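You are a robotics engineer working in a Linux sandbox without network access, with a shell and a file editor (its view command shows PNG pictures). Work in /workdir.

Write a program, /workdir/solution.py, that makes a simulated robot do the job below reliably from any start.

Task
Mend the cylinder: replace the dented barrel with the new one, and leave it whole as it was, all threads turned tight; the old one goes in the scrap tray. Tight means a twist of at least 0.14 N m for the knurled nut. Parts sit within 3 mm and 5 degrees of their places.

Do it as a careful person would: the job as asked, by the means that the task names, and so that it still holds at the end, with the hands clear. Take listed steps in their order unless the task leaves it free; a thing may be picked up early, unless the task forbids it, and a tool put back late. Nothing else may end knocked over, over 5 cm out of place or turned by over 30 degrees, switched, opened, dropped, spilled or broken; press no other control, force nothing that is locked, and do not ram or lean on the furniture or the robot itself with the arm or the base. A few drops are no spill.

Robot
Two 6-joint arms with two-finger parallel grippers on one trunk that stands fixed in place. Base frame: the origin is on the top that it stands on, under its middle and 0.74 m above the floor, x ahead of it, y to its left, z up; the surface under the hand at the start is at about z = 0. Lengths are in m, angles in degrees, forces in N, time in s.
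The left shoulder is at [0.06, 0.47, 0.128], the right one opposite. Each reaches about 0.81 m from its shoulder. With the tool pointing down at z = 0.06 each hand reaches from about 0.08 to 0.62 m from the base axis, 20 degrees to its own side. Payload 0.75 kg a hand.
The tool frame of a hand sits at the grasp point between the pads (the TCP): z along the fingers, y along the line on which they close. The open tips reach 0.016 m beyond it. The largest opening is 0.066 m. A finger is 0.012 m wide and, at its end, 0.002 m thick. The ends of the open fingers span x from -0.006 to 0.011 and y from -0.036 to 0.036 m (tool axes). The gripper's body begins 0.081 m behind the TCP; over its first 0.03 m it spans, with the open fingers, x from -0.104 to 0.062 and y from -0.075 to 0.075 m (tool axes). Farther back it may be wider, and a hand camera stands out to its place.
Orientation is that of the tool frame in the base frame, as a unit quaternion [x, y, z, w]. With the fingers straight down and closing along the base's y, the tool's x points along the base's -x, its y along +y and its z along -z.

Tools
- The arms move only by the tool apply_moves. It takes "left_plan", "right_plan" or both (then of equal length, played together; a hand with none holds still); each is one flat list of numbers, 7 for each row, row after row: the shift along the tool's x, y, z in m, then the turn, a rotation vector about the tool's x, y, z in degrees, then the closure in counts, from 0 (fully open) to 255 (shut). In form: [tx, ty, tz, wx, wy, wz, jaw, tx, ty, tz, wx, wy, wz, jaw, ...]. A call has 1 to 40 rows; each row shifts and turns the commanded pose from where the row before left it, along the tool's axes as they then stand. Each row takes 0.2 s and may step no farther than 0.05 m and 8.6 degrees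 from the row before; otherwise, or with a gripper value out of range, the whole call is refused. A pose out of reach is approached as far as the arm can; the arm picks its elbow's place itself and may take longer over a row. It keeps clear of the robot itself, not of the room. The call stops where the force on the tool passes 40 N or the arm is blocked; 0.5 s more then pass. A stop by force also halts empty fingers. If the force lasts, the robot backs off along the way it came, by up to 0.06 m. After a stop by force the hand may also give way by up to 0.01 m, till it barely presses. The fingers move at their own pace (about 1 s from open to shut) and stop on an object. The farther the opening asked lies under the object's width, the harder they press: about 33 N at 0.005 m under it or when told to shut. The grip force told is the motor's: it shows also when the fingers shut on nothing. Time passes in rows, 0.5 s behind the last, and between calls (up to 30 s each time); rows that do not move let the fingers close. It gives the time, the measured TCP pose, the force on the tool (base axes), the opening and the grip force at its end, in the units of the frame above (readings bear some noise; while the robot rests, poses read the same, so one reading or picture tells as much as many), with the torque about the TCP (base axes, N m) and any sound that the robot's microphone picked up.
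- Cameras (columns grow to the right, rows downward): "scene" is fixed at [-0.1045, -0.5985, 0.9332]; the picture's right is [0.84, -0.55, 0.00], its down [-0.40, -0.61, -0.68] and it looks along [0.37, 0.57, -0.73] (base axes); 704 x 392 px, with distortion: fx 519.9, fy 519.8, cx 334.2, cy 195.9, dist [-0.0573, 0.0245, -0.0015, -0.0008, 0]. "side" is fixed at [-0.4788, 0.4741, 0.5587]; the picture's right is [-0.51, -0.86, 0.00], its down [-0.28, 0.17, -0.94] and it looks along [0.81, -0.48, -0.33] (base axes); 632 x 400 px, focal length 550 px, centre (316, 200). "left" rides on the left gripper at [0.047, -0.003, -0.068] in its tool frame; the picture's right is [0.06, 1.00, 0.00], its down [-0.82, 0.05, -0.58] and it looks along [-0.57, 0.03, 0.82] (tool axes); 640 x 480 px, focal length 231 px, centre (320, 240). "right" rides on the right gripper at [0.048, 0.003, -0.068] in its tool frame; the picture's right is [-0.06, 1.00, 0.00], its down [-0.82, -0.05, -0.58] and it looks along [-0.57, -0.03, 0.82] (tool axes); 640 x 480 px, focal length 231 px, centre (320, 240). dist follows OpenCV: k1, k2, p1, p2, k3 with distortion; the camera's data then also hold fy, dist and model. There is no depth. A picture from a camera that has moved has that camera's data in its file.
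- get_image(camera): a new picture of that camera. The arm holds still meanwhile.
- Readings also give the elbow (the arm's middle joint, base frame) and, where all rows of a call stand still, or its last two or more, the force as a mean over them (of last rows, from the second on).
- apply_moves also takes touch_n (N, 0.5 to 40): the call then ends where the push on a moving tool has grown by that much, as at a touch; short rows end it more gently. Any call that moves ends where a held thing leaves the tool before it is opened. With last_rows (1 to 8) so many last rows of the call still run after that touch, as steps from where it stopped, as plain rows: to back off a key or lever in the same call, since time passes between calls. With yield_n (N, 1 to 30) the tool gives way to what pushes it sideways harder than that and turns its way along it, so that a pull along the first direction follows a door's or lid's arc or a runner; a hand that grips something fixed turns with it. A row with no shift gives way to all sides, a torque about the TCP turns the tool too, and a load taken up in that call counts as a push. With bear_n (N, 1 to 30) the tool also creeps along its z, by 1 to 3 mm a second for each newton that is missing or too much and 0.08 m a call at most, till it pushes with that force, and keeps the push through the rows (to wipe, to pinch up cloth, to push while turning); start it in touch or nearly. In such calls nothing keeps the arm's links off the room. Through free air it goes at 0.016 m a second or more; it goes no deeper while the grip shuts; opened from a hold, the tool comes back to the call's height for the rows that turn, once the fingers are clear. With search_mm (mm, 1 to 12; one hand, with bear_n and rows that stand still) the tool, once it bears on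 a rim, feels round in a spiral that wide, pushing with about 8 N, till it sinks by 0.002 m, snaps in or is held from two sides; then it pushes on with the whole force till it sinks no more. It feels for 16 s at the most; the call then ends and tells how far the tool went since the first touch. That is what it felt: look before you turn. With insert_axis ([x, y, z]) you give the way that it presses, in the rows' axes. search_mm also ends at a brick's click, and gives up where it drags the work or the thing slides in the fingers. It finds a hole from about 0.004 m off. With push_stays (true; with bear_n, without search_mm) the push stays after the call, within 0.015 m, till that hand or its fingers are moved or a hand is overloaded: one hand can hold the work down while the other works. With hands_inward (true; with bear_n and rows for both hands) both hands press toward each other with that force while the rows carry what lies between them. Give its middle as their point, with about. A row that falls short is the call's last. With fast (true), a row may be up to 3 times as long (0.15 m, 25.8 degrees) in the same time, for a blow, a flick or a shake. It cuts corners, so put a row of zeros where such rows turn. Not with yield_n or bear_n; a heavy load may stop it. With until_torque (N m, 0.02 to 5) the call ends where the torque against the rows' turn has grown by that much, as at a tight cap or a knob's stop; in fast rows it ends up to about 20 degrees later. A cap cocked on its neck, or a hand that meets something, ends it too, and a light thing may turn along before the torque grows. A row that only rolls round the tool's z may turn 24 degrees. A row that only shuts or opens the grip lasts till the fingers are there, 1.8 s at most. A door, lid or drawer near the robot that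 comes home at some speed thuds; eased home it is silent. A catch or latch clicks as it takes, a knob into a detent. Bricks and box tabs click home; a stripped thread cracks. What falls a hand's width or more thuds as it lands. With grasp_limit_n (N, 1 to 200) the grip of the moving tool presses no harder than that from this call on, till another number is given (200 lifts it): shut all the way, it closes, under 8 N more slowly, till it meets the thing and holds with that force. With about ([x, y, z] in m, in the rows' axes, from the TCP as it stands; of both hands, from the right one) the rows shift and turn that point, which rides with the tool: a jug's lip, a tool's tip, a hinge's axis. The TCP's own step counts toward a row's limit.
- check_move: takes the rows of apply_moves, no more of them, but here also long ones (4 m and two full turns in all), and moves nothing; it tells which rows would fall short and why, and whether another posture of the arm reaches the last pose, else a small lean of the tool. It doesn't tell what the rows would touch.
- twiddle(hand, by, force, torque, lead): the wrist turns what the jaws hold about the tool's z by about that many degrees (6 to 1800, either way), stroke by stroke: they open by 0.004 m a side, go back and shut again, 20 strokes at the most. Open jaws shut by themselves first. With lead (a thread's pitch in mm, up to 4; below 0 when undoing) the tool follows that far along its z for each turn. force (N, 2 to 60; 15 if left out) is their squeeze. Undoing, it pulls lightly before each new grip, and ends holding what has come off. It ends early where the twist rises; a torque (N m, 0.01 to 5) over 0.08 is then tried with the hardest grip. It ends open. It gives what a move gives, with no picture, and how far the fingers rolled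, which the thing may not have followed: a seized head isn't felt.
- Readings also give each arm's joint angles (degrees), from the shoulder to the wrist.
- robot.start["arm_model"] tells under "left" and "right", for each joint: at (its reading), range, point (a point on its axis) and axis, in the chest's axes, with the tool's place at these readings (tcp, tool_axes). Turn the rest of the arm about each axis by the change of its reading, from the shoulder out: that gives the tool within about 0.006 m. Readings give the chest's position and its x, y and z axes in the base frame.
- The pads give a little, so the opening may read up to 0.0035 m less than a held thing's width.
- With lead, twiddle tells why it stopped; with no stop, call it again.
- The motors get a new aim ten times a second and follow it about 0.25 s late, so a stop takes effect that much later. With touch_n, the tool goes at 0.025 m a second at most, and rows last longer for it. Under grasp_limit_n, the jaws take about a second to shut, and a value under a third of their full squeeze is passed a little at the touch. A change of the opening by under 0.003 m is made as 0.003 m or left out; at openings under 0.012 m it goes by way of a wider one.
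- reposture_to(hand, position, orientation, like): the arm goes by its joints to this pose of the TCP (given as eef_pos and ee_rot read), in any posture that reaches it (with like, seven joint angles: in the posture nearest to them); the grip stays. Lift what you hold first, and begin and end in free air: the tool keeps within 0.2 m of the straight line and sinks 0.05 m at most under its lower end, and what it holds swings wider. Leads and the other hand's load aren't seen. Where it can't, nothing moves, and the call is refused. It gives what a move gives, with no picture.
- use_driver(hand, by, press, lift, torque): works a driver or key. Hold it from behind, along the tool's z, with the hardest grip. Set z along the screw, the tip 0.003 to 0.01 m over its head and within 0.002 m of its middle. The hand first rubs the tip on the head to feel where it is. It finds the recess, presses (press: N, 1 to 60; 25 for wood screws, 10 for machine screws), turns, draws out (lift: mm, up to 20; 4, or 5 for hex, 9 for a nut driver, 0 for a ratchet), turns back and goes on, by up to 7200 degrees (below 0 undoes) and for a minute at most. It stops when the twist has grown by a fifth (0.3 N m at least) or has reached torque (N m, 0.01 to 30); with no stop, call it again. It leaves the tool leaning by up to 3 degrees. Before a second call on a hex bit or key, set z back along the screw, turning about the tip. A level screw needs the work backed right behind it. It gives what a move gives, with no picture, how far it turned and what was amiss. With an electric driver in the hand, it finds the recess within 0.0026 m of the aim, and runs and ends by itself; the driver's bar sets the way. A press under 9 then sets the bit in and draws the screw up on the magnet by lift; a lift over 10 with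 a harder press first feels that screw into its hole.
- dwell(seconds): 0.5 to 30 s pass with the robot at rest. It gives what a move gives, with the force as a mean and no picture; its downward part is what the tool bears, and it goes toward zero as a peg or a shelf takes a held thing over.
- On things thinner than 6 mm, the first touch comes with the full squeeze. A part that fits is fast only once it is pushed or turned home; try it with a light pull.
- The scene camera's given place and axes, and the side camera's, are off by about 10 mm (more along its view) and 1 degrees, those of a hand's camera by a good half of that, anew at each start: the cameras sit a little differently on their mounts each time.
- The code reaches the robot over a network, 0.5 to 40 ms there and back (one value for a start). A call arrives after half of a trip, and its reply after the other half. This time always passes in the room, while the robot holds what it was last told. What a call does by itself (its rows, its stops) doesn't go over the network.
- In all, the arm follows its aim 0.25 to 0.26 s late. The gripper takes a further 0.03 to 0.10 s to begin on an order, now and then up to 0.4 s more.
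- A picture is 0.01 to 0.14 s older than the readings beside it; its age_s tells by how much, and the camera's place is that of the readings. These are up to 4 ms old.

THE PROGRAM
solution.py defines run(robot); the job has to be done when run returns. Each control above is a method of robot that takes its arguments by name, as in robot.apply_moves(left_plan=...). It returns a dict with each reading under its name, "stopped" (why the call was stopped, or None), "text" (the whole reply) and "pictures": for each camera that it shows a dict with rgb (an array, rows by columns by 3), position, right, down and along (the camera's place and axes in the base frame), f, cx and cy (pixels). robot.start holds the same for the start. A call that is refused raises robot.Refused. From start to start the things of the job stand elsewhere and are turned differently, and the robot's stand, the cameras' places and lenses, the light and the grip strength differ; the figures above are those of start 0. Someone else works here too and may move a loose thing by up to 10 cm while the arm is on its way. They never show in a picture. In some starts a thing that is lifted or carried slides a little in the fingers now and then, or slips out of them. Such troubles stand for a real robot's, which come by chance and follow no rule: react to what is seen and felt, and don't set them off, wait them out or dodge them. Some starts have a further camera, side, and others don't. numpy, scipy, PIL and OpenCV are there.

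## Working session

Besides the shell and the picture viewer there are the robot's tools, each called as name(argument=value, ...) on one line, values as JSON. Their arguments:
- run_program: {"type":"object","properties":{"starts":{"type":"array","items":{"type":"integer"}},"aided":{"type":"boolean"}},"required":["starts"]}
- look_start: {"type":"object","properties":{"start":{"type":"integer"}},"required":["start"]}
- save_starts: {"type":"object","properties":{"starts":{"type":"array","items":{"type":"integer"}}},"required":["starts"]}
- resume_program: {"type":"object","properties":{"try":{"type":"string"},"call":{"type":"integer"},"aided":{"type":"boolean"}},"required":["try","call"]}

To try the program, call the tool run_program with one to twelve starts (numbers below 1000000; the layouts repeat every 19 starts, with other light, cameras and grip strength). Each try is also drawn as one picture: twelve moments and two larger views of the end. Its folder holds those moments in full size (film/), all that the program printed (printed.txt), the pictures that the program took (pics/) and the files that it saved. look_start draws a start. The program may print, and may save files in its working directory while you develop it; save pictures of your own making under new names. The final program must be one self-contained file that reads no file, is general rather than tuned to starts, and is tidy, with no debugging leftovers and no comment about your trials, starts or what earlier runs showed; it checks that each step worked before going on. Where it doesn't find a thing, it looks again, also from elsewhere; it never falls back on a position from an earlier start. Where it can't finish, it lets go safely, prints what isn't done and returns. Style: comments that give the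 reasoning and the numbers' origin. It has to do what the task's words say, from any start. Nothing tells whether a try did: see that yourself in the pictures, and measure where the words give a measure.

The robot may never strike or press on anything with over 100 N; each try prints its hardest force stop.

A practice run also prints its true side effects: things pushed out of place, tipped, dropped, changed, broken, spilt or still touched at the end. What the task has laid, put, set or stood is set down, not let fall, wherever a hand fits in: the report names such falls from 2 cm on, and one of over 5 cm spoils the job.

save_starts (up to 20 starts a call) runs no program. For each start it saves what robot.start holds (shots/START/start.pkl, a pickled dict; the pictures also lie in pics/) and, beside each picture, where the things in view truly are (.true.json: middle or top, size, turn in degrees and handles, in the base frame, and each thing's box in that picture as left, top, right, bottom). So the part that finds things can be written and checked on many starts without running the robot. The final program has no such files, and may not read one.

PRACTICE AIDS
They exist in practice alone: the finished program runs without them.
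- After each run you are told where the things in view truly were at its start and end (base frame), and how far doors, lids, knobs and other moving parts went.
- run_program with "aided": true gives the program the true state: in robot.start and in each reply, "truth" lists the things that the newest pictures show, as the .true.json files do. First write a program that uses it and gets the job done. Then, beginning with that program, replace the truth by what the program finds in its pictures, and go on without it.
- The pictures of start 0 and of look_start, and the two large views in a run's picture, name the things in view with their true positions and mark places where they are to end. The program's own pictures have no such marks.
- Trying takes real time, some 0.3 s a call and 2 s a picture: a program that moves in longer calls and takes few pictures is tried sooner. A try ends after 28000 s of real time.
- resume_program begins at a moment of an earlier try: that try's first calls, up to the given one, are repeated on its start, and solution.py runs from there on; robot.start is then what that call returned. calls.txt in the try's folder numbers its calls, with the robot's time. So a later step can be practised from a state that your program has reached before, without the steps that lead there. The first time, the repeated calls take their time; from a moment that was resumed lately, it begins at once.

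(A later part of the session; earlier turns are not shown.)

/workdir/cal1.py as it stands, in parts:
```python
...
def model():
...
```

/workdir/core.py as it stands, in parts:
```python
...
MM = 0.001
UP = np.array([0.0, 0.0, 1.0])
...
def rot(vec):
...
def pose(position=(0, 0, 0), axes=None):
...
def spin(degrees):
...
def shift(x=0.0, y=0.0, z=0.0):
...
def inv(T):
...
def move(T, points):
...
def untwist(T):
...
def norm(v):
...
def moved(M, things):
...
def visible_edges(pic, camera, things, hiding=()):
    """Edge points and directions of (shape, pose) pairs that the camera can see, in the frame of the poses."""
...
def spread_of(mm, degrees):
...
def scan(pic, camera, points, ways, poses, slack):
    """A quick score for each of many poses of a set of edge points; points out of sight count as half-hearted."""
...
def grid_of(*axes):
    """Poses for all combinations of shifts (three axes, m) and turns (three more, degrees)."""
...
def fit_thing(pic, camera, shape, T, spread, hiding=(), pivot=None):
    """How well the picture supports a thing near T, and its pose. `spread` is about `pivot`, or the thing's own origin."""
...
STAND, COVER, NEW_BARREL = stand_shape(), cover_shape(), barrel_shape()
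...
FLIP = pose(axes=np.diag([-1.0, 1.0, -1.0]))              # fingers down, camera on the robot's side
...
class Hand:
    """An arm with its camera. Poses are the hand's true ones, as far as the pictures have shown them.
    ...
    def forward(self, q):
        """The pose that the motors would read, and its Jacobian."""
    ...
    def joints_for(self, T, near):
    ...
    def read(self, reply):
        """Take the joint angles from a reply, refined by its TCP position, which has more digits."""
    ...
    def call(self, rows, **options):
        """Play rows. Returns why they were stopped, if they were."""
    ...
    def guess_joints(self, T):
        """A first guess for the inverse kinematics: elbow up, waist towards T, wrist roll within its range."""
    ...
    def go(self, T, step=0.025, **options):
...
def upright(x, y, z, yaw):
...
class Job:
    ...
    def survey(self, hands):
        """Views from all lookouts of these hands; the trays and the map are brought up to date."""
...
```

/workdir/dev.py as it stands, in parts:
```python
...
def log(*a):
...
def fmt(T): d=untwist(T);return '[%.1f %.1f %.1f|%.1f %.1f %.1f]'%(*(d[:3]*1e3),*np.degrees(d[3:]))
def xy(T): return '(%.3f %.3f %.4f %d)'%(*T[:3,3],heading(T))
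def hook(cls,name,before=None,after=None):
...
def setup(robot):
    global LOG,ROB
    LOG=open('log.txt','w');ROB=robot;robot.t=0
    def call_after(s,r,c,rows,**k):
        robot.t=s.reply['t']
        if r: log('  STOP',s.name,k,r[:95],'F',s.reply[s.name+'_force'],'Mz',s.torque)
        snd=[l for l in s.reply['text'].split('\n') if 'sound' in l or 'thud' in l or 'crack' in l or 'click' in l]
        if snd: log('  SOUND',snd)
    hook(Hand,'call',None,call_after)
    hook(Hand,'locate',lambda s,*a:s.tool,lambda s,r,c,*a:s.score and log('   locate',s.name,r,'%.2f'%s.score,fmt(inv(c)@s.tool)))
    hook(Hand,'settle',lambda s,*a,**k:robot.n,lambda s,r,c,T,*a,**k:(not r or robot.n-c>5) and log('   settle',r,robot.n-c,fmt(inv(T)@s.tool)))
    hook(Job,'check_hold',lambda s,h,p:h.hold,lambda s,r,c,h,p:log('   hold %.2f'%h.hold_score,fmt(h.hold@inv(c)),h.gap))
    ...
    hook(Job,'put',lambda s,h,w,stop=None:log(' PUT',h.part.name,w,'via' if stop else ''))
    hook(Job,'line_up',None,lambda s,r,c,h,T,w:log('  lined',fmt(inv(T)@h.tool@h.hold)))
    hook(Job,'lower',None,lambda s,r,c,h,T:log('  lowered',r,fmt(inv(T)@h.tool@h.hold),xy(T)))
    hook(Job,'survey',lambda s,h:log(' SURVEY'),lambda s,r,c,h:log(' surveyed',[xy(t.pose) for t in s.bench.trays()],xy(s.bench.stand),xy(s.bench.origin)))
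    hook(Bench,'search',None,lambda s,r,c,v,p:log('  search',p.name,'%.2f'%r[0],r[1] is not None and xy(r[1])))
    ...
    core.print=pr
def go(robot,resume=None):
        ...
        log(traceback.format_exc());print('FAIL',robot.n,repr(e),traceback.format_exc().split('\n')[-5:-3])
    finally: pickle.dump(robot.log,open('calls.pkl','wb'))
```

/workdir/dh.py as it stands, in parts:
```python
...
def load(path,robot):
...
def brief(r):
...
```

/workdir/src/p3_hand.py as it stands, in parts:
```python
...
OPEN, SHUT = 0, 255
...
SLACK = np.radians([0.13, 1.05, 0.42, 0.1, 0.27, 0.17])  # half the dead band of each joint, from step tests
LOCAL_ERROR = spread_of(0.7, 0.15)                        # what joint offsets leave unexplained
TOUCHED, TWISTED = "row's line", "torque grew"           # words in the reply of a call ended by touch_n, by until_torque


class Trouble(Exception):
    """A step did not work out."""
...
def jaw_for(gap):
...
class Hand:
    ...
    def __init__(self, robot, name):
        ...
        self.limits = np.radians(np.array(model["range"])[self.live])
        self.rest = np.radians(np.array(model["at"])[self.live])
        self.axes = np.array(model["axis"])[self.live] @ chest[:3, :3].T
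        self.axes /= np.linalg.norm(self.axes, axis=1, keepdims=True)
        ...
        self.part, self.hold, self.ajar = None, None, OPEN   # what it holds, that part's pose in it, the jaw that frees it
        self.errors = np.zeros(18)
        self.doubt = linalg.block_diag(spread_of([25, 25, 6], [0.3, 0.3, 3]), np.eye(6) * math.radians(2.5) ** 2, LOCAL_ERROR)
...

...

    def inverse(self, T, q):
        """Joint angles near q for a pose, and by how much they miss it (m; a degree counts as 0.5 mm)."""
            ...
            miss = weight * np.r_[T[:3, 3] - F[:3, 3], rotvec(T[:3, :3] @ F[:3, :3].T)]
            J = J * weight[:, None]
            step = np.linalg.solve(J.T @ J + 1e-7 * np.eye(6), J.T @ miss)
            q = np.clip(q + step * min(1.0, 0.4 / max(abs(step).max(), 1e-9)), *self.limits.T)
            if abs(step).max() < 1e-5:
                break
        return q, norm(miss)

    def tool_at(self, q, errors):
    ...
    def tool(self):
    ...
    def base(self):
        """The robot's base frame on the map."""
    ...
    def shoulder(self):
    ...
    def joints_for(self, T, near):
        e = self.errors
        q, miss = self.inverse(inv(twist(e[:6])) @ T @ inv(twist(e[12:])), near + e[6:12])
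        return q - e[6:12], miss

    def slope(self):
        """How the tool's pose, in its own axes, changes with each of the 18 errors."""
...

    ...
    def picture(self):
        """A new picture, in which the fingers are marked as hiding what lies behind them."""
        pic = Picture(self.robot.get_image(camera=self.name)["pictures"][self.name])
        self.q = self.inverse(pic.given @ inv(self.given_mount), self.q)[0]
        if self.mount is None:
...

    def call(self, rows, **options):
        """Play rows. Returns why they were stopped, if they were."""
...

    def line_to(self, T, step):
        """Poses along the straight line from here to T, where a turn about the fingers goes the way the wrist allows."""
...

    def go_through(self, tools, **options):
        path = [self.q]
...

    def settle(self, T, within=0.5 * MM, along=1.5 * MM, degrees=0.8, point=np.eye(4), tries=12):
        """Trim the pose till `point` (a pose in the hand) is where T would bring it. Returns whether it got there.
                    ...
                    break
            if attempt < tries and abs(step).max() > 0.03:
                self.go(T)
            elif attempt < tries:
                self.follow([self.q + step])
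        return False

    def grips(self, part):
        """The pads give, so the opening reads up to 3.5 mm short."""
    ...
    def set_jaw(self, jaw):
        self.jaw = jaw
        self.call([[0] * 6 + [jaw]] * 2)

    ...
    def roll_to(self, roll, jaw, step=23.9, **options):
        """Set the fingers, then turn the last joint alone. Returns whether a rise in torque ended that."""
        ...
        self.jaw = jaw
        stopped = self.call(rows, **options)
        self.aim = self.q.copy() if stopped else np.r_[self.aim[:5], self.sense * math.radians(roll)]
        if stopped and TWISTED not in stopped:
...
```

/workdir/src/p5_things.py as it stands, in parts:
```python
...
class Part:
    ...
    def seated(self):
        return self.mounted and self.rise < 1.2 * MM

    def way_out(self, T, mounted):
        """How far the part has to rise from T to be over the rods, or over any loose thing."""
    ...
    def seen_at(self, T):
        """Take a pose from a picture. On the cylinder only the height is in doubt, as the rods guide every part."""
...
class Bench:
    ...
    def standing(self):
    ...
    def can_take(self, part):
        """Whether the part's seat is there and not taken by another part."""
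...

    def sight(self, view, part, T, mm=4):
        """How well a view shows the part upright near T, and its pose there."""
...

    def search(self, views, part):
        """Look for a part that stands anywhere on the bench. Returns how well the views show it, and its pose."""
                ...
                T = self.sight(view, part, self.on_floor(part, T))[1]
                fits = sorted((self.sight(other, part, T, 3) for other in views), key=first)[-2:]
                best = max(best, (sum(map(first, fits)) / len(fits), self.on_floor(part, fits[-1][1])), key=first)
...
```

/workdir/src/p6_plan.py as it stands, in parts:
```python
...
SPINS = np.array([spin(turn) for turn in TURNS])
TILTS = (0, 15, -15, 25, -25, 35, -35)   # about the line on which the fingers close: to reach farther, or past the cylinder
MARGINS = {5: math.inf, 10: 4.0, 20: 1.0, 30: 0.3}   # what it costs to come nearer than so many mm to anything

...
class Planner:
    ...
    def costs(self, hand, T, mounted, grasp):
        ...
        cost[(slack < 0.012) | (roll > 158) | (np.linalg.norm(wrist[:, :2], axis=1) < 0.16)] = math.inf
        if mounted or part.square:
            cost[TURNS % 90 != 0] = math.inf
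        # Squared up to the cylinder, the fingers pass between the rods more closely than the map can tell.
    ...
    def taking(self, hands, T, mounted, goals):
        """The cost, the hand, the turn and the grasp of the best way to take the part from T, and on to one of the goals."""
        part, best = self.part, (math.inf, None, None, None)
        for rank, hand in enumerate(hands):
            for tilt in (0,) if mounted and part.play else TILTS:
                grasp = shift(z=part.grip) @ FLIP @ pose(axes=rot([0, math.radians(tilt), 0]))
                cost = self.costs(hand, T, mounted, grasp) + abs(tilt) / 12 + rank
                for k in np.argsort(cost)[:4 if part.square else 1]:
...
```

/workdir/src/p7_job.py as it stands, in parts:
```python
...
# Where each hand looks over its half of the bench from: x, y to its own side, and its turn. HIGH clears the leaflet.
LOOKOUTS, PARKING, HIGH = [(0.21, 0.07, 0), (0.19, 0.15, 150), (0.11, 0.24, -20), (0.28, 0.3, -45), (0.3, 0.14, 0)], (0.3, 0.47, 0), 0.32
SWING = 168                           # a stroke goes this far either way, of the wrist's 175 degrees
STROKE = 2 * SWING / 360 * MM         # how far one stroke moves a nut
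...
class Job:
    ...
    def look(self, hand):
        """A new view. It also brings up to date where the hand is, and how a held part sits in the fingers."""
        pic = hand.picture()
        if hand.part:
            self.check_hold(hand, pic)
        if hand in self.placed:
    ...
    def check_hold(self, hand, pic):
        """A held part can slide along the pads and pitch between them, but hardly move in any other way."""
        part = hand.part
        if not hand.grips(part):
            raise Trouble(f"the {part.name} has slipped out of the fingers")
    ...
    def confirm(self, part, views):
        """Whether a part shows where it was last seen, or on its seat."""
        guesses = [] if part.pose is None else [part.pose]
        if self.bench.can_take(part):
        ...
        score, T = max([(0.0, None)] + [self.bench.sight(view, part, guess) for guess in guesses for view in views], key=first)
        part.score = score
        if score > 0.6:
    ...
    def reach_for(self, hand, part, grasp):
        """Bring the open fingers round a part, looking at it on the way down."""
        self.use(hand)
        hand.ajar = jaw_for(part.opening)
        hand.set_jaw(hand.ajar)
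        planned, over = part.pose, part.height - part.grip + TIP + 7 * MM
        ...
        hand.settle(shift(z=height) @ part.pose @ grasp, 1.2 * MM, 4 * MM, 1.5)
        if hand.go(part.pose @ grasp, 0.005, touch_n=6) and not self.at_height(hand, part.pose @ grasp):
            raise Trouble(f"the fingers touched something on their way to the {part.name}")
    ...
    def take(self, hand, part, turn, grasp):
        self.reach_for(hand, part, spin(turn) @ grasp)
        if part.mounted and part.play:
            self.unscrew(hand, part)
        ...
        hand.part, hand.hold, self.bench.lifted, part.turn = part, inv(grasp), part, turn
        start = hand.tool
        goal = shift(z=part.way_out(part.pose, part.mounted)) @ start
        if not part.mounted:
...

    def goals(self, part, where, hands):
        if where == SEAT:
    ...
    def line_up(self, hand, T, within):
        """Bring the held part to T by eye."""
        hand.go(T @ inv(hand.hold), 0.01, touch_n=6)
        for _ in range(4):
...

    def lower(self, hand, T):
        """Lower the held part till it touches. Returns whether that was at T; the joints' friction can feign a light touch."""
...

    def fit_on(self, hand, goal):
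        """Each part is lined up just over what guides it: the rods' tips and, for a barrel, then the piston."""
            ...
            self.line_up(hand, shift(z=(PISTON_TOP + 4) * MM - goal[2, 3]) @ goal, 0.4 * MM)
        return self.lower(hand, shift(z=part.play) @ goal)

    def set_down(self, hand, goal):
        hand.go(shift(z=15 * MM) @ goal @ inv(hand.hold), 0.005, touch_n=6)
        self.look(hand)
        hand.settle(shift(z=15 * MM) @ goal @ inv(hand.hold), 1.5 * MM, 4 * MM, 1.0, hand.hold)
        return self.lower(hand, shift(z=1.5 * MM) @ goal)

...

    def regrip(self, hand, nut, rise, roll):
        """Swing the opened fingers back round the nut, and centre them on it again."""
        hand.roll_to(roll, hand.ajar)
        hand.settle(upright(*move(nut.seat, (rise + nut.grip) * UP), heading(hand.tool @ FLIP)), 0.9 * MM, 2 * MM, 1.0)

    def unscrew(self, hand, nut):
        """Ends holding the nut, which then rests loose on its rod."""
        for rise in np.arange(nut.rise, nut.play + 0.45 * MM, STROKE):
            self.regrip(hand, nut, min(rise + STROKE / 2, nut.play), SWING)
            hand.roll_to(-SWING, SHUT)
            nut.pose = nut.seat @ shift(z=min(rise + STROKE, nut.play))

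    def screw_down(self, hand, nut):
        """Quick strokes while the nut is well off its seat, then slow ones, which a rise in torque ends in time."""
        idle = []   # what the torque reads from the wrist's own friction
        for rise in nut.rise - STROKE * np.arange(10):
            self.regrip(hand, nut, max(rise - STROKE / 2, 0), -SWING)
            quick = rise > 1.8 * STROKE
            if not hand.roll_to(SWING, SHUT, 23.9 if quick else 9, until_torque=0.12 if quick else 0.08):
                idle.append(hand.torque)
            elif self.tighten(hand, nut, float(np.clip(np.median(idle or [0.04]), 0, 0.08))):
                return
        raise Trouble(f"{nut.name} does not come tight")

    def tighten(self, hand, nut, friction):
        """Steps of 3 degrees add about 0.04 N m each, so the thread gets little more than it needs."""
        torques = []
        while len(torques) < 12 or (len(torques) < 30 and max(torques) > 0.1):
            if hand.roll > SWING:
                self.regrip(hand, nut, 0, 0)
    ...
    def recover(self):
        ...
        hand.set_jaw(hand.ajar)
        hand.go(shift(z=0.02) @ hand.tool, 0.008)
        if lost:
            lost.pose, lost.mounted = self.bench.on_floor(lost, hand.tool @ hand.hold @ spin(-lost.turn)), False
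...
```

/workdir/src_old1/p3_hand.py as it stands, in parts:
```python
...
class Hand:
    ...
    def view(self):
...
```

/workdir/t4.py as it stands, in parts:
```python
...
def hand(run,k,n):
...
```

```bash
cd /workdir && cut -c1-330 runs/017_start4/probe.txt | sed 's/nothing was moved//; s/right hand would fall short/short/; s/the arm would meet the robot.s body/BODY/g' | awk 'NR<=7 || (NR>35 && NR<=42) || NR>52'
```

```text
right 0.2 0.05 74 [ 0.115 -0.278  0.05 ] every row is in reach
right 0.2 0.05 76 [ 0.108 -0.276  0.05 ] every row is in reach
right 0.2 0.05 77 [ 0.105 -0.275  0.05 ] short: row 1 (row 1: BODY; short by 0.006 m and 1.0 degrees; no clear posture reaches the last pose from here; it does with the tool turned by [-8.0, 13.0, 0.0] degrees about the base axes)
right 0.2 0.05 78 [ 0.102 -0.274  0.05 ] short: row 1 (row 1: BODY; short by 0.014 m and 3.0 degrees; no clear posture reaches the last pose from here; it does with the tool turned by [-8.0, 13.0, 0.0] degrees about the base axes)
right 0.2 0.05 80 [ 0.095 -0.273  0.05 ] short: row 1 (row 1: BODY; short by 0.034 m and 8.0 degrees; no clear posture reaches the last pose from here; it does with the tool turned by [-9.0, 12.0, 0.0] degrees about the base axes)
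right 0.2 0.05 85 [ 0.077 -0.271  0.05 ] short: row 1 (row 1: BODY; short by 0.074 m and 17.0 degrees; no clear posture reaches the last pose from here; it does with the tool turned by [-10.0, 11.0, 0.0] degrees about the base axes)
right 0.2 0.05 95 [ 0.043 -0.271  0.05 ] short: row 1 (row 1: BODY; short by 0.135 m and 34.0 degrees; no clear posture reaches the last pose from here; it does with the tool turned by [-3.0, 30.0, 0.0] degrees about the base axes)
right 0.46 0.18 74 [ 0.187 -0.028  0.18 ] every row is in reach
right 0.46 0.18 76 [ 0.171 -0.024  0.18 ] every row is in reach
right 0.46 0.18 77 [ 0.163 -0.022  0.18 ] short: row 1 (row 1: BODY; short by 0.006 m and 2.0 degrees; no clear posture reaches the last pose from here; it does with the tool turned by [-8.0, 13.0, 0.0] degrees about the base axes)
right 0.46 0.18 78 [ 0.156 -0.02   0.18 ] short: row 1 (row 1: BODY; short by 0.02 m and 7.0 degrees; no clear posture reaches the last pose from here; it does with the tool turned by [-8.0, 13.0, 0.0] degrees about the base axes)
right 0.46 0.18 80 [ 0.14  -0.017  0.18 ] short: row 1 (row 1: BODY; short by 0.044 m and 15.0 degrees; no clear posture reaches the last pose from here; it does with the tool turned by [-9.0, 12.0, 0.0] degrees about the base axes)
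right 0.46 0.18 85 [ 0.1   -0.012  0.18 ] short: row 1 (row 1: BODY; short by 0.092 m and 31.0 degrees; no clear posture reaches the last pose from here; it does with the tool turned by [3.0, 30.0, 1.0] degrees about the base axes)
right 0.46 0.18 95 [ 0.02  -0.012  0.18 ] short: row 1 (row 1: BODY; short by 0.17 m and 52.0 degrees; no clear posture reaches the last pose from here)
right 0.53 0.18 78 [0.17  0.048 0.18 ] short: row 1 (row 1: BODY; short by 0.026 m and 8.0 degrees; no clear posture reaches the last pose from here; it does with the tool turned by [13.0, 8.0, 0.0] degrees about the base axes)
right 0.53 0.18 80 [0.152 0.052 0.18 ] short: row 1 (row 1: BODY; short by 0.057 m and 17.0 degrees; no clear posture reaches the last pose from here; it does with the tool turned by [12.0, 9.0, 0.0] degrees about the base axes)
right 0.53 0.18 85 [0.106 0.058 0.18 ] short: row 1 (row 1: BODY; short by 0.114 m and 33.0 degrees; no clear posture reaches the last pose from here; it does with the tool turned by [23.0, 19.0, 1.0] degrees about the base axes)
right 0.53 0.18 95 [0.014 0.058 0.18 ] short: row 1 (row 1: BODY; short by 0.204 m and 56.0 degrees; no clear posture reaches the last pose from here)
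left 0.46 0.18 74 [0.187 0.028 0.18 ] every row is in reach
left 0.46 0.18 76 [0.171 0.024 0.18 ] every row is in reach
left 0.46 0.18 77 [0.163 0.022 0.18 ] left hand would fall short: row 1 (row 1: BODY; short by 0.006 m and 2.0 degrees; no clear posture reaches the last pose from here; it does with the tool turned by [-3.0, 15.0, 0.0] degrees about the base axes)
left 0.46 0.18 78 [0.156 0.02  0.18 ] left hand would fall short: row 1 (row 1: BODY; short by 0.017 m and 7.0 degrees; no clear posture reaches the last pose from here; it does with the tool turned by [-3.0, 15.0, 0.0] degrees about the base axes)
left 0.46 0.18 80 [0.14  0.017 0.18 ] left hand would fall short: row 1 (row 1: BODY; short by 0.041 m and 15.0 degrees; no clear posture reaches the last pose from here; it does with the tool turned by [-3.0, 15.0, 0.0] degrees about the base axes)
left 0.46 0.18 85 [0.1   0.012 0.18 ] left hand would fall short: row 1 (row 1: BODY; short by 0.086 m and 29.0 degrees; no clear posture reaches the last pose from here; it does with the tool turned by [-3.0, 30.0, -1.0] degrees about the base axes)
left 0.46 0.18 95 [0.02  0.012 0.18 ] left hand would fall short: row 1 (row 1: BODY; short by 0.165 m and 51.0 degrees; no clear posture reaches the last pose from here)
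```

```bash
cd /workdir && cat > t10.py <<'EOF'
from dh import *
import glob
from lay import layout
for f in sorted(glob.glob('runs/015_start*/survey.pkl'))+[f'runs/016_start{s}/step0.pkl' for s in (0,3,4,7)]:
    spy,o=pickle.load(open(f,'rb'))
    job=o[0] if isinstance(o,tuple) else o
    k=int(f.split('start')[1].split('/')[0])
    cov=[t for t in spy.start['truth'] if t['name']=='end cover'][0]
    c=np.array(cov['middle'])
    out=[]
    for h in sorted(job.hands,key=lambda h:h.name):
        T=job.bench.stand@shift(z=0.15)@FLIP
        q,miss=h.joints_for(T,h.guess_joints(T))
        out.append('%s %.1f (nom %.1f)'%(h.name,math.degrees(q[0]),math.degrees(math.atan2(0.47-h.side*c[1],c[0]-0.06))))
    print(f[5:17],c,out)
EOF
python3 t10.py
cat > solution.py <<'EOF'
import sys; sys.path.insert(0,'/workdir')
from dh import *
def run(robot):
    f=open('probe.txt','w')
    h=Hand(robot,'right')
    def P(*a): print(*a,file=f,flush=True)
    def rep(tag): P(tag,'t',h.reply['t'],'lag',np.round(np.degrees(h.aim-h.q),2),'mid',np.round(np.degrees(h.middle),2),h.reply['right_force'],brief(h.reply)[:300])
    def repost():
        T=h.forward(h.aim)[0]
        like=np.zeros(7);like[h.live]=np.degrees(h.aim)
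        r=robot.reposture_to(hand='right',position=T[:3,3].tolist(),orientation=Rotation.from_matrix(T[:3,:3]).as_quat().tolist(),like=like.tolist())
        h.read(r)
    A=upright(0.22,-0.12,0.28,0);B=upright(0.26,-0.2,0.25,30)
    for k in range(2):
        h.go(A);rep('A');h.go(B);rep('B')
    repost();rep('repost')
    h.go(A);rep('A');h.go(B);rep('B')
    h.call([[0.004,0.003,0.002,2,1,6,0]]*2);rep('spoil')
    repost();rep('repost')
    h.go(A);rep('A');h.go(B);rep('B')
    # out of reach: what becomes of the commanded pose?
    h.go(upright(0.14,-0.17,0.28,0));rep('near limit')
    h.call([[0.01,0,0,0,0,0,0]]*3+[[0]*7]);rep('beyond')
    h.call([[-0.01,0,0,0,0,0,0]]*3+[[0]*7]);rep('back')
    repost();rep('repost')
    h.go(A);rep('A');h.go(B);rep('B')
EOF
```

```text
Traceback (most recent call last):
  File "/workdir/t10.py", line 9, in <module>
    c=np.array(cov['middle'])
               ~~~^^^^^^^^^^
KeyError: 'middle'
```

run_program(starts=[4], aided=true)

```text
start 4: the program ran to its end; ended at 30 s after 17 calls; force stops 0; side effects: none; picture: runs/018_start4/film.png
truly, at the start (base frame, m): new barrel middle [0.29, 0.124, 0.035], turned -133.0 degrees; end cover middle [0.185, -0.025, 0.149], turned -90.0 degrees; knurled nut middle [0.162, -0.002, 0.17], turned -90.0 degrees; knurled nut middle [0.208, -0.002, 0.17], turned -90.0 degrees; knurled nut middle [0.162, -0.048, 0.17], turned -90.0 degrees; knurled nut middle [0.208, -0.048, 0.17], turned -90.0 degrees; dented barrel middle [0.185, -0.025, 0.105], turned -90.0 degrees; scrap tray top [0.089, -0.203, 0.004], turned -96.0 degrees; leaflet middle [0.484, -0.139, 0.133], turned -88.0 degrees; scrap tray middle [0.089, -0.203, 0.018], turned -96.0 degrees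; blue parts tray middle [0.205, 0.295, 0.008], turned -90.0 degrees
truly, at the end (base frame, m): new barrel middle [0.29, 0.124, 0.035], turned -133.0 degrees; end cover middle [0.185, -0.025, 0.149], turned -90.0 degrees; knurled nut middle [0.162, -0.002, 0.17], turned -90.0 degrees; knurled nut middle [0.208, -0.002, 0.17], turned -90.0 degrees; knurled nut middle [0.162, -0.048, 0.17], turned -90.0 degrees; knurled nut middle [0.208, -0.048, 0.17], turned -90.0 degrees; dented barrel middle [0.185, -0.025, 0.105], turned -90.0 degrees; scrap tray top [0.089, -0.203, 0.004], turned -96.0 degrees; leaflet middle [0.484, -0.139, 0.133], turned -88.0 degrees; scrap tray middle [0.089, -0.203, 0.018], turned -96.0 degrees; blue parts tray middle [0.205, 0.295, 0.008], turned -90.0 degrees
```

```bash
cd /workdir && cat runs/018_start4/probe.txt
```

```text
A t 1.4 lag [-0.12 -1.25  0.4   0.05 -0.16 -0.17] mid [-0.17 -0.14 -0.01  0.02  0.08 -0.24] [3.5, 7.2, 4.8] 
B t 3.7 lag [-0.05 -0.83  0.04 -0.09 -0.1  -0.07] mid [ 0.    0.11 -0.27 -0.03  0.14  0.  ] [3.4, 6.2, 3.1] 
A t 6.1 lag [ 0.02  0.66 -0.53 -0.09  0.21  0.16] mid [-0.08 -0.24 -0.15 -0.03  0.   -0.01] [-1.9, -6.8, -4.9] 
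B t 8.4 lag [-0.04 -1.21  0.67 -0.25 -0.47 -0.09] mid [ 0.04 -0.18  0.13 -0.09 -0.14  0.06] [3.8, 6.7, 2.7] 
repost t 9.2 lag [-0.04 -1.14  0.02 -0.18 -0.26 -0.08] mid [ 0.04 -0.18  0.13 -0.09 -0.14  0.06] [3.1, 3.4, 3.0] 
A t 11.5 lag [ 0.11 -0.15 -0.71  0.06  0.26  0.1 ] mid [-0.   -0.89 -0.17 -0.01 -0.05 -0.03] [-1.2, -5.9, -3.9] 
B t 13.8 lag [-0.18 -1.68 -0.12  0.14 -0.09 -0.26] mid [-0.03 -0.71 -0.43  0.01  0.11 -0.08] [3.5, 5.8, 2.8] 
spoil t 14.8 lag [ -2.63  -1.68   0.08   2.21  -2.79 -14.42] mid [-0.03 -0.71 -0.43  0.01  0.11 -0.08] [-2.7, -4.5, -4.0] 
repost t 15.7 lag [-0.09 -1.68  0.06  0.02 -0.61 -0.17] mid [-0.03 -0.71 -0.43  0.01  0.11 -0.08] [3.5, 3.6, 3.0] 
A t 18.0 lag [ 0.13 -0.3  -0.59  0.    0.12  0.58] mid [-0.01 -1.16 -0.25  0.   -0.07  0.27] [-1.6, -5.9, -5.0] 
B t 20.4 lag [-0.01 -1.73 -0.1  -0.02 -0.25  0.02] mid [ 0.08 -0.82 -0.44 -0.   -0.01  0.22] [3.3, 5.6, 2.5] 
near limit t 23.3 lag [ 0.19 -0.03 -0.83  0.05  0.15  0.27] mid [ 0.07 -0.91 -0.41 -0.   -0.09  0.14] [-0.9, -5.1, -4.0] 
beyond t 24.3 lag [-1.22 -0.03 -0.82  0.06  0.15 -1.08] mid [ 0.07 -0.91 -0.41 -0.   -0.09  0.14] [-0.9, -1.6, -1.5] right hand out of reach, approached as far as the arm can: row 2 (row 2: the arm would meet the robot's body; short by 0.01 m and 0.0 degrees)
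back t 25.6 lag [ 3.83 -1.24  0.49  0.03  0.04  3.89] mid [ 0.07 -0.91 -0.41 -0.   -0.09  0.14] [-2.3, -4.2, -3.8] 
repost t 26.4 lag [ 0.28 -1.29  0.26  0.02  0.08  0.37] mid [ 0.07 -0.91 -0.41 -0.   -0.09  0.14] [1.4, 3.8, 1.6] 
A t 28.0 lag [-0.35 -0.21 -0.68  0.06  0.07 -0.44] mid [-0.13 -1.16 -0.31  0.01 -0.17 -0.15] [-2.9, -5.7, -5.4] 
B t 30.3 lag [-0.36 -1.73  0.16  0.13 -0.45 -0.4 ] mid [-0.2  -0.83 -0.27  0.01 -0.18 -0.21] [3.7, 6.0, 2.7] 
```

```bash
cd /workdir && sed -i "s/c=np.array(cov\['middle'\])/c=np.array([v for kk,v in cov.items() if kk in ('middle','position','at','pos','centre')] or [[0,0,0]])[0]; k or print(cov)/" t10.py && python3 t10.py; cat lay.py
```

```text
015_start12/ [0.235 0.125 0.149] ['left 63.2 (nom 63.1)', 'right 74.4 (nom 73.6)']
015_start15/ [0.165 0.075 0.149] ['left 74.1 (nom 75.1)', 'right 79.9 (nom 79.1)']
015_start18/ [0.235 0.125 0.149] ['left 62.7 (nom 63.1)', 'right 72.4 (nom 73.6)']
015_start3/s [0.235 0.125 0.149] ['left 63.4 (nom 63.1)', 'right 75.2 (nom 73.6)']
015_start4/s [ 0.185 -0.025  0.149] ['left 74.3 (nom 75.8)', 'right 74.7 (nom 74.3)']
015_start6/s [0.235 0.125 0.149] ['left 62.6 (nom 63.1)', 'right 73.7 (nom 73.6)']
015_start7/s [0.235 0.025 0.149] ['left 68.4 (nom 68.5)', 'right 71.0 (nom 70.5)']
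{'name': 'end cover', 'centre': [0.235, 0.075, 0.149], 'size': [0.06, 0.06, 0.027], 'yaw': -90.0, 'tilt': 0, 'foot_top_z': [0.135, 0.162]}
016_start0/s [0.235 0.075 0.149] ['left 66.2 (nom 66.1)', 'right 72.2 (nom 72.2)']
016_start3/s [0.235 0.125 0.149] ['left 63.4 (nom 63.1)', 'right 75.3 (nom 73.6)']
016_start4/s [ 0.185 -0.025  0.149] ['left 74.2 (nom 75.8)', 'right 74.6 (nom 74.3)']
016_start7/s [0.235 0.025 0.149] ['left 68.6 (nom 68.5)', 'right 71.0 (nom 70.5)']
import json,glob,pickle,numpy as np
def layout(k):
    T={}
    for f in sorted(glob.glob(f'/workdir/shots/{k}/pics/*.true.json')):
        for t in json.load(open(f))['things']:
            if 'centre' in t and t['name']!='knurled nut': T[t['name']]=t
    return T
if __name__=='__main__':
  for k in range(19):
    T=layout(k);s=pickle.load(open(f'shots/{k}/start.pkl','rb'))
    f=lambda n:'%s'%((tuple(round(x,3) for x in T[n]['centre'][:2])+(int(T[n]['yaw']),)) if n in T else None,)
    print(k,'cyl',f('end cover'),'new',f('new barrel'),'parts',f('blue parts tray'),'scrap',f('scrap tray'),'leaf',f('leaflet'),'L',np.round(s['left_eef_pos'],2),'R',np.round(s['right_eef_pos'],2),set(T)-{'end cover','new barrel','blue parts tray','scrap tray','leaflet','dented barrel'} or '')
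```

```bash
cd /workdir && cp -r src src_old2 && python3 - <<'EOF'
import re
def sub(path,old,new,count=1):
    s=open(path).read()
    assert s.count(old)>=1,(path,old)
    assert count!=1 or s.count(old)==1,(path,old,s.count(old))
    open(path,'w').write(s.replace(old,new))
def between(path,a,b,new):
    s=open(path).read()
    i=s.index(a);j=s.index(b,i) if b else len(s)
    open(path,'w').write(s[:i]+new+s[j:])
P='src/p3_hand.py'
sub(P,'''TOUCHED, TWISTED = "row's line", "torque grew"           # words in the reply of a call ended by touch_n, by until_torque
''','''WAIST = math.radians(76.4)                                # check_move: a little farther in, the arm meets the trunk
''')
sub(P,'''        self.rest = np.radians(np.array(model["at"])[self.live])
''','''        self.limits[0, 1] = WAIST
        self.rest = np.radians(np.array(model["at"])[self.live])
''')
sub(P,'''            J = J * weight[:, None]
            step = np.linalg.solve(J.T @ J + 1e-7 * np.eye(6), J.T @ miss)
            q = np.clip(q + step * min(1.0, 0.4 / max(abs(step).max(), 1e-9)), *self.limits.T)
''','''            J = J * weight[:, None]
            # A joint that is at its end and would go farther is left out.
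            for _ in range(2):
                step = np.linalg.solve(J.T @ J + 1e-7 * np.eye(6), J.T @ miss)
                J[:, np.where(step > 0, q >= limits[:, 1], q <= limits[:, 0])] = 0
            q = np.clip(q + step * min(1.0, 0.4 / max(abs(step).max(), 1e-9)), *limits.T)
''')
sub(P,'''    def inverse(self, T, q):''','''    def inverse(self, T, q, limits):''')
sub(P,'''near + e[6:12])''','''near + e[6:12], self.limits + e[6:12, None])''')
sub(P,'''self.inverse(pic.given @ inv(self.given_mount), self.q)[0]''','''self.inverse(pic.given @ inv(self.given_mount), self.q, self.q[:, None] + [-1, 1])[0]''')
sub(P,'''    def slope(self):''','''    def waist_for(self, wrists):
        """What the first joint reads with the wrist at these places, taken from the shoulder."""
        x, y = (wrists @ self.base[:3, :2]).T
        return np.arctan2(-self.side * y, x) - self.errors[6]

    def slope(self):''')
between(P,'    def call(self, rows','    def line_to(','''    def anchor(self):
        """Rows count from a commanded pose that is never told. This sets it outright, to where the arm rests."""
        self.aim = np.clip(self.q + self.middle, *self.limits.T)
        T, like = self.forward(self.aim)[0], np.zeros(7)
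        like[self.live] = np.degrees(self.aim)
        try:
            self.read(self.robot.reposture_to(hand=self.name, position=T[:3, 3].tolist(), like=like.tolist(),
                                              orientation=Rotation.from_matrix(T[:3, :3]).as_quat().tolist()))
        except self.robot.Refused as refusal:
            raise Trouble(f"the {self.name} arm is stuck: {refusal}") from refusal

    def call(self, rows, aim, **options):
        """Play rows that end at this aim. Returns whether a rise in torque ended them; any other stop is trouble."""
        try:
            reply = self.robot.apply_moves(**{self.name + "_plan": [float(x) for row in rows for x in row]}, **options)
        except self.robot.Refused as refusal:
            raise Trouble(f"a move was refused: {refusal}") from refusal
        self.read(reply)
        stopped = reply["stopped"]
        self.aim = self.q.copy() if stopped else aim
        if stopped and "torque grew" in stopped:
            return True
        if stopped or "out of reach" in reply["text"]:
            self.anchor()
            raise Trouble(stopped or f"the {self.name} arm fell short")
        return False

    def follow(self, path):
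        """Go through these joint angles, one row each, leading every joint by its dead band."""
        aims, q, travel = [self.aim], self.q, np.zeros(6)
        lead = np.clip(self.aim - q - self.middle, -SLACK, SLACK)
        for goal in path:
            step = goal - q
            lead = np.where(abs(step) > 3e-4, np.sign(step) * SLACK, lead)
            travel = np.where(step * travel >= 0, travel + step, step)
            q, aim = goal, np.clip(goal + self.middle + lead, self.limits[:, 0] + 0.003, self.limits[:, 1] + 0.002)
            d = untwist(inv(self.forward(aims[-1])[0]) @ self.forward(aim)[0])
            count = math.ceil(max(norm(d[:3]) / 0.04, norm(d[3:]) / math.radians(8), 1e-6))
            aims += list(np.linspace(aims[-1], aim, count + 1)[1:])
        for begin in range(0, len(aims) - 1, 39):
            part = aims[begin:begin + 40]
            poses = [self.forward(aim)[0] for aim in part]
            steps = [untwist(inv(a) @ b) for a, b in zip(poses, poses[1:])] + [np.zeros(6)]
            self.call([[*d[:3], *np.degrees(d[3:]), self.jaw] for d in steps], part[-1])
        # What a driven joint falls short by is partly chance and partly the band's middle, which moves with gravity.
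        self.middle = self.middle + np.select([abs(travel) > 0.03, abs(travel) > 3e-4], [0.7, 0.35]) * (q - self.q)
        lag = self.aim - self.q
        self.middle = np.clip(np.clip(self.middle, lag - 1.1 * SLACK - 0.002, lag + 1.1 * SLACK + 0.002), -SAG, SAG)

''')
sub(P,'''LOCAL_ERROR =''','''SAG = np.radians([0.5, 2.0, 1.2, 0.6, 0.8, 0.6])         # the most that gravity and chance shift those bands
LOCAL_ERROR =''')
between(P,'    def go_through(','    def settle(','''    def go_through(self, tools):
        path = [self.q]
        for T in tools:
            path.append(self.joints_for(T, path[-1])[0])
        self.follow(path[1:])

    def go(self, T, step=0.025):
        self.go_through(self.line_to(T, step)[1:])

    def feel_to(self, T, stride):
        """Go straight up or down to T in short legs, and stop where something is in the way. Returns how far short that was.

        The force reading is mostly friction. But the arm is soft, so a leg that is blocked shows as one that falls short,
        and pushes with only some newtons for each millimetre of it.
        """
        way = T[2, 3] - self.tool[2, 3]
        for left in np.linspace(way, 0, 1 + math.ceil(abs(way) / stride))[1:]:
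            goal, middle = shift(z=-left) @ T, self.middle
            for attempt in range(3):
                before = self.tool[2, 3]
                self.go(goal, 0.004)
                if (goal[2, 3] - self.tool[2, 3]) * np.sign(way) < 1.5 * MM:
                    break
                if attempt and (self.tool[2, 3] - before) * np.sign(way) < 0.4 * MM:
                    self.middle = middle
                    self.follow([self.q])
                    return abs(T[2, 3] - self.tool[2, 3])
        return 0.0

''')
between(P,'            if attempt < tries and abs(step).max()','    def grips','''            if attempt < tries:
                self.follow([np.clip(self.q + step * min(1.0, 0.02 / abs(step).max()), *self.limits.T)])
        return False

''')
sub(P,'''        self.call([[0] * 6 + [jaw]] * 2)''','''        self.call([[0] * 6 + [jaw]] * 2, self.aim)''')
between(P,'        stopped = self.call(rows, **options)\n        self.aim = self.q.copy() if stopped else np.r_',None,'''        return self.call(rows, np.r_[self.aim[:5], self.sense * math.radians(roll)], **options)

    @property
    def torque(self):
        """The torque that the hand puts on what it holds, about the fingers' axis; positive when doing up."""
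        return -float(self.forward(self.q)[0][:3, 2] @ self.reply[self.name + "_moment"])
''')

P='src/p6_plan.py'
sub(P,'''TILTS = (0, 15, -15, 25, -25, 35, -35)   # about the line on which the fingers close: to reach farther, or past the cylinder
''','''# Tilts about the line on which the fingers close: to reach farther, or past the cylinder. A nut is turned with the least.
TILTS, LEANS = (0, 6, -6, 10, -10, 15, -15, 25, -25, 35, -35), range(-12, 13)
''')
sub(P,'''        if mounted or part.square:
''','''        cost[hand.waist_for(wrist) > WAIST - math.radians(0.3 if mounted and part.play else 0.8)] = math.inf
        if part.square or mounted and not part.play:
''')
sub(P,'''            for tilt in (0,) if mounted and part.play else TILTS:
''','''            for tilt in LEANS if on_thread else TILTS:
''')
sub(P,'''abs(tilt) / 12 + rank''','''abs(tilt) / (3 if on_thread else 12) + rank''')
sub(P,'''        part, best = self.part, (math.inf, None, None, None)
''','''        part, best = self.part, (math.inf, None, None, None)
        on_thread = mounted and part.play
''')

P='src/p7_job.py'
sub(P,'(0.11, 0.24, -20)','(0.14, 0.24, -20)')
between(P,'        if hand.go(part.pose @ grasp, 0.005, touch_n=6)','    def goals(','''        if hand.feel_to(part.pose @ grasp, 6 * MM) > 2.5 * MM:
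            raise Trouble(f"the fingers touched something on their way to the {part.name}")
        hand.settle(part.pose @ grasp, 0.7 * MM)

    def take(self, hand, part, turn, grasp):
        self.reach_for(hand, part, spin(turn) @ grasp)
        start = hand.tool
        if part.mounted and part.play:
            self.unscrew(hand, part)
        else:
            hand.set_jaw(SHUT)
        if not hand.grips(part):
            raise Trouble(f"the fingers did not close on the {part.name}")
        if part.mounted and hand.feel_to(part.pose @ shift(z=10 * MM) @ spin(turn) @ grasp, 5 * MM) > 5 * MM:
            raise Trouble(f"the {part.name} does not come off")
        hand.part, hand.hold, self.bench.lifted, part.turn = part, inv(grasp), part, turn
        hand.go(part.pose @ shift(z=part.way_out(part.pose, part.mounted)) @ spin(turn) @ grasp, 0.006 if part.mounted else 0.012)
        self.look(hand)

''')
sub(P,'''        start = hand.tool
        if part.mounted and part.play''','''        if part.mounted and part.play''')
sub(P,'''hand.go(T @ inv(hand.hold), 0.01, touch_n=6)''','''hand.feel_to(T @ inv(hand.hold), 10 * MM)''')
between(P,'    def lower(','    def fit_on(','')
sub(P,'''        return self.lower(hand, shift(z=part.play) @ goal)''','''        return hand.feel_to(shift(z=part.play - 1.5 * MM) @ goal @ inv(hand.hold), 5 * MM) < 3.5 * MM''')
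sub(P,'''        hand.go(shift(z=15 * MM) @ goal @ inv(hand.hold), 0.005, touch_n=6)''','''        hand.go(shift(z=15 * MM) @ goal @ inv(hand.hold), 0.006)''')
sub(P,'''        return self.lower(hand, shift(z=1.5 * MM) @ goal)''','''        return hand.feel_to(shift(z=-1.5 * MM) @ goal @ inv(hand.hold), 3.5 * MM) < 6 * MM''')
between(P,'    def regrip(','    def tighten(','''    def regrip(self, hand, nut, rise, roll):
        """Swing the opened fingers back round the nut, and centre them on it again."""
        hand.roll_to(roll, hand.ajar)
        axes = hand.tool[:3, :3]
        hand.settle(pose(move(nut.seat, (rise + nut.grip) * UP), rot(np.cross(axes[:, 2], hand.axis)) @ axes), 0.9 * MM, 2 * MM, 1.0)

    def unscrew(self, hand, nut):
        """Ends holding the nut as the fingers came, with the nut resting loose on its rod. A turn too many does no harm."""
        roll = hand.roll
        for rise in np.arange(nut.rise - 1.5 * MM if nut.rise > 2 * MM else 0, nut.play + 0.45 * MM, STROKE):
            self.regrip(hand, nut, min(rise + STROKE / 2, nut.play), SWING)
            hand.roll_to(-SWING, SHUT)
            nut.pose = nut.seat @ shift(z=min(rise + STROKE, nut.play))
        self.regrip(hand, nut, nut.play, roll)
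        hand.set_jaw(SHUT)

    def screw_down(self, hand, nut):
        """Quick strokes while the nut is well off its seat, then slow ones, which a rise in torque ends in time."""
        idle = []   # what the torque reads from the wrist's own friction
        for rise in min(nut.rise, nut.play) - STROKE * np.arange(10):
            self.regrip(hand, nut, max(rise - STROKE / 2, 0), -SWING)
            quick = rise > 1.8 * STROKE
            if not hand.roll_to(SWING, SHUT, 23.9 if quick else 9, until_torque=0.12 if quick else 0.08):
                idle.append(hand.torque)
            elif self.tighten(hand, nut, float(np.clip(np.median(idle or [0.04]), 0, 0.08))):
                return
        raise Trouble(f"{nut.name} does not come tight")

''')
sub(P,'''        hand.ajar = jaw_for(part.opening)
''','''        hand.ajar, hand.axis = jaw_for(part.opening), (part.pose @ grasp)[:3, 2]
''')
sub(P,'''            hand.picture()
        for _ in range(2):''','''            hand.picture()
            hand.anchor()
        for _ in range(2):''')
sub(P,'''        hand.go(shift(z=0.02) @ hand.tool, 0.008)
''','''        if hand.tool[2, 3] < 0.21:
            hand.go(shift(z=0.02) @ hand.tool, 0.008)
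''')
sub(P,'''        part = hand.part
        part.seen_at(hand.tool @ hand.hold @ spin(-part.turn))''','''        part = hand.part
        part.seen_at(hand.tool @ hand.hold @ spin(-part.turn))''')
P='src/p3_hand.py'
sub(P,'''        self.errors = np.zeros(18)''','''        self.axis = -UP                                      # the way that the fingers point while they turn a nut
        self.errors = np.zeros(18)''')
P='src/p5_things.py'
sub(P,'self.rise < 1.2 * MM','self.rise < 2 * MM')
between(P,'    def sight(','    def search(','''    def sight(self, view, part, T, around=0):
        """How well a view shows the part upright near T, and its pose there. It may be so many mm farther off."""
        others = [(STAND, self.stand)] + [(other.shape, other.pose) for other in self.standing() if other is not part] + view.hiding
        spread = spread_of([4, 4, 1.5], [0.5, 0.5, 5 if part.square else 0.01])
        best = fit_thing(view.pic, view.camera, part.shape, T, spread, others)
        points, ways = visible_edges(view.pic, inv(T) @ view.camera, [(part.shape, np.eye(4))], moved(inv(T), others))
        if around and best[0] < 0.8 and len(points) > 20:
            shifts = np.arange(-around, around + 0.1, 1.0) * MM
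            poses = T @ grid_of(shifts, shifts, [0], [0], [0], range(-12, 13, 3) if part.square else [0])
            for T in poses[np.argsort(-scan(view.pic, view.camera, points, ways, poses, 2))[:3]]:
                best = max(best, fit_thing(view.pic, view.camera, part.shape, T, spread, others), key=first)
        return best

''')
sub(P,'self.sight(other, part, T, 3)','self.sight(other, part, T)')
P='src/p7_job.py'
between(P,'        guesses = [] if part.pose is None','        part.score','''        guesses = [] if part.pose is None else [(part.pose, 0 if part.mounted else 12)]
        if self.bench.can_take(part):
            guesses += [(part.seat @ shift(z=rise), 0) for rise in np.arange(0, part.play + 1e-6, 3 * MM)]
        score, T = max([(0.0, None)] + [self.bench.sight(view, part, *guess) for guess in guesses for view in views], key=first)
''')
EOF
python3 - <<'EOF'
s=open('/workdir/dev.py').read()
s=s.replace("""    def call_after(s,r,c,rows,**k):
        robot.t=s.reply['t']
        if r: log('  STOP',s.name,k,r[:95],'F',s.reply[s.name+'_force'],'Mz',s.torque)
""","""    def call_after(s,r,c,rows,aim,**k):
        robot.t=s.reply['t']
        if r: log('  TWIST',s.name,k,'roll %.0f'%s.roll,'Mz %.2f'%s.torque)
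""")
s=s.replace("""    hook(Job,'lower',None,lambda s,r,c,h,T:log('  lowered',r,fmt(inv(T)@h.tool@h.hold),xy(T)))
""","""    hook(Hand,'feel_to',lambda s,*a:robot.n,lambda s,r,c,T,st:log('  felt %.1f'%(r*1e3),robot.n-c,'off',np.round((s.tool-T)[:3,3]*1e3,1)))
    robot.moves=[]
    hook(Hand,'follow',lambda s,p:(s.q,s.aim,s.middle),lambda s,r,c,p:robot.moves.append((robot.n,s.name,*c,np.array(p),s.q,s.aim,bool(s.part))))
    hook(Hand,'roll_to',None,lambda s,r,c,roll,jaw,step=23.9,**k:jaw==SHUT and abs(roll)==SWING and log('    stroke %d %.2f gap %.4f'%(s.roll,s.torque,s.gap)))
""")
s=s.replace("finally: pickle.dump(robot.log,open('calls.pkl','wb'))","finally: pickle.dump(robot.log,open('calls.pkl','wb'));pickle.dump(robot.moves,open('moves.pkl','wb'))")
open('/workdir/dev.py','w').write(s)
EOF
python3 build.py && cat t9.py
```

```text
from t8 import *
ims=[]
for k in SC:
    job,views=get(k);b=job.bench;hands=sorted(job.hands,key=lambda h:norm(h.shoulder-b.stand[:3,3]))
    b.origin=twist(np.mean([untwist(h.base) for h in hands],0))
    b.scrap_tray.find(views);b.parts_tray.find(views);b.note(views);sc,T=b.search(views,b.new);b.new.seen_at(T)
    job.hands=hands;out=[];t0=time.time()
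    def bring(part,where):
        for _ in range(3):
            if job.arrived(part,where):return
            goals=job.goals(part,where,job.hands[:1] if part.play else job.hands)
            P=Planner(b,part);h,turn,grasp,leg=P.transfer(job.hands,goals);job.hands.sort(key=lambda o:o is not h)
            c0=P.costs(h,part.pose,part.mounted,grasp)[turn//15]
            c,goal=P.placing(h,grasp,turn,leg)
            out.append('%s:%s t%d c%.1f/%.1f%s'%(part.name[:3],h.name[0],round(lean(grasp)),c0,c,'' if leg is goals else ' VIA %s'%goal[:2,3].round(2)))
            part.seen_at(goal)
    for part,where in [(p,ASIDE) for p in b.nuts+[b.cover]]+[(b.old,SCRAP)]:bring(part,where)
    S=b.skyline();ims.append(cv2.applyColorMap(np.clip(np.sqrt(S/.3)*255,0,255).astype(np.uint8),cv2.COLORMAP_JET)[::-1,::-1][20:190,20:280].copy())
    for part in [b.new,b.cover]+b.nuts[:1]:bring(part,SEAT)
    print(k,round(sc,2),' | '.join(out),round(time.time()-t0))
mont(ims,'v/a.png',3,1.7)
```

```bash
cd /workdir && cat t8.py | head -20; sed -i 's/^    job.hands=hands;/    for h in hands: h.limits[0,1]=WAIST\n    job.hands=hands;/' t9.py && sed -i 's/b.nuts\[:1\]:bring/b.nuts:bring/' t9.py && time python3 t9.py
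```

```text
from dh import *
from lay import layout
from mont import mont
import t4
SC={3:(.237,-.172,-123),4:(.089,-.203,-96),6:(.174,-.162,-94),7:(.25,-.25,-77),12:(.225,-.17,-97),15:(.265,.226,126),18:(.139,-.108,-92)}
def get(k):
    spy,(job,views)=pickle.load(open(f'runs/015_start{k}/survey.pkl','rb'))
    for h,vs in zip(job.hands[::-1],(views[:5],views[5:])):
        h.gap=.0659;h.softness=h.find_softness(vs[0].pic)
        for v in vs:v.pic.sharpen(h.softness)
    job.bench=Bench(job.bench.stand)
    return job,views
if __name__=='__main__':
  ims=[]
  for k in SC:
    job,views=get(k);b=job.bench;L=layout(k)
    C=shift(*L['end cover']['centre'][:2])@spin(0);M=C@inv(b.stand@spin(180*round(heading(b.stand)/180)))
    t0=time.time();b.scrap_tray.find(views);b.parts_tray.find(views);t1=time.time()
    sc,T=b.search(views,b.new);t2=time.time();b.new.seen_at(T)
    e=lambda T,c:((M@T)[:2,3]-c[:2]).__mul__(1e3).round(1)Traceback (most recent call last):
  File "/workdir/t9.py", line 20, in <module>
    for part in [b.new,b.cover]+b.nuts:bring(part,SEAT)
                                       ~~~~~^^^^^^^^^^^
  File "/workdir/t9.py", line 13, in bring
    P=Planner(b,part);h,turn,grasp,leg=P.transfer(job.hands,goals);job.hands.sort(key=lambda o:o is not h)
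                                       ~~~~~~~~~~^^^^^^^^^^^^^^^^^
  File "/workdir/core.py", line 1176, in transfer
    raise Trouble(f"no hand can move the {part.name} from where it is")
core.Trouble: no hand can move the new barrel from where it is

real	0m8.501s
user	0m8.371s
sys	0m0.288s
```

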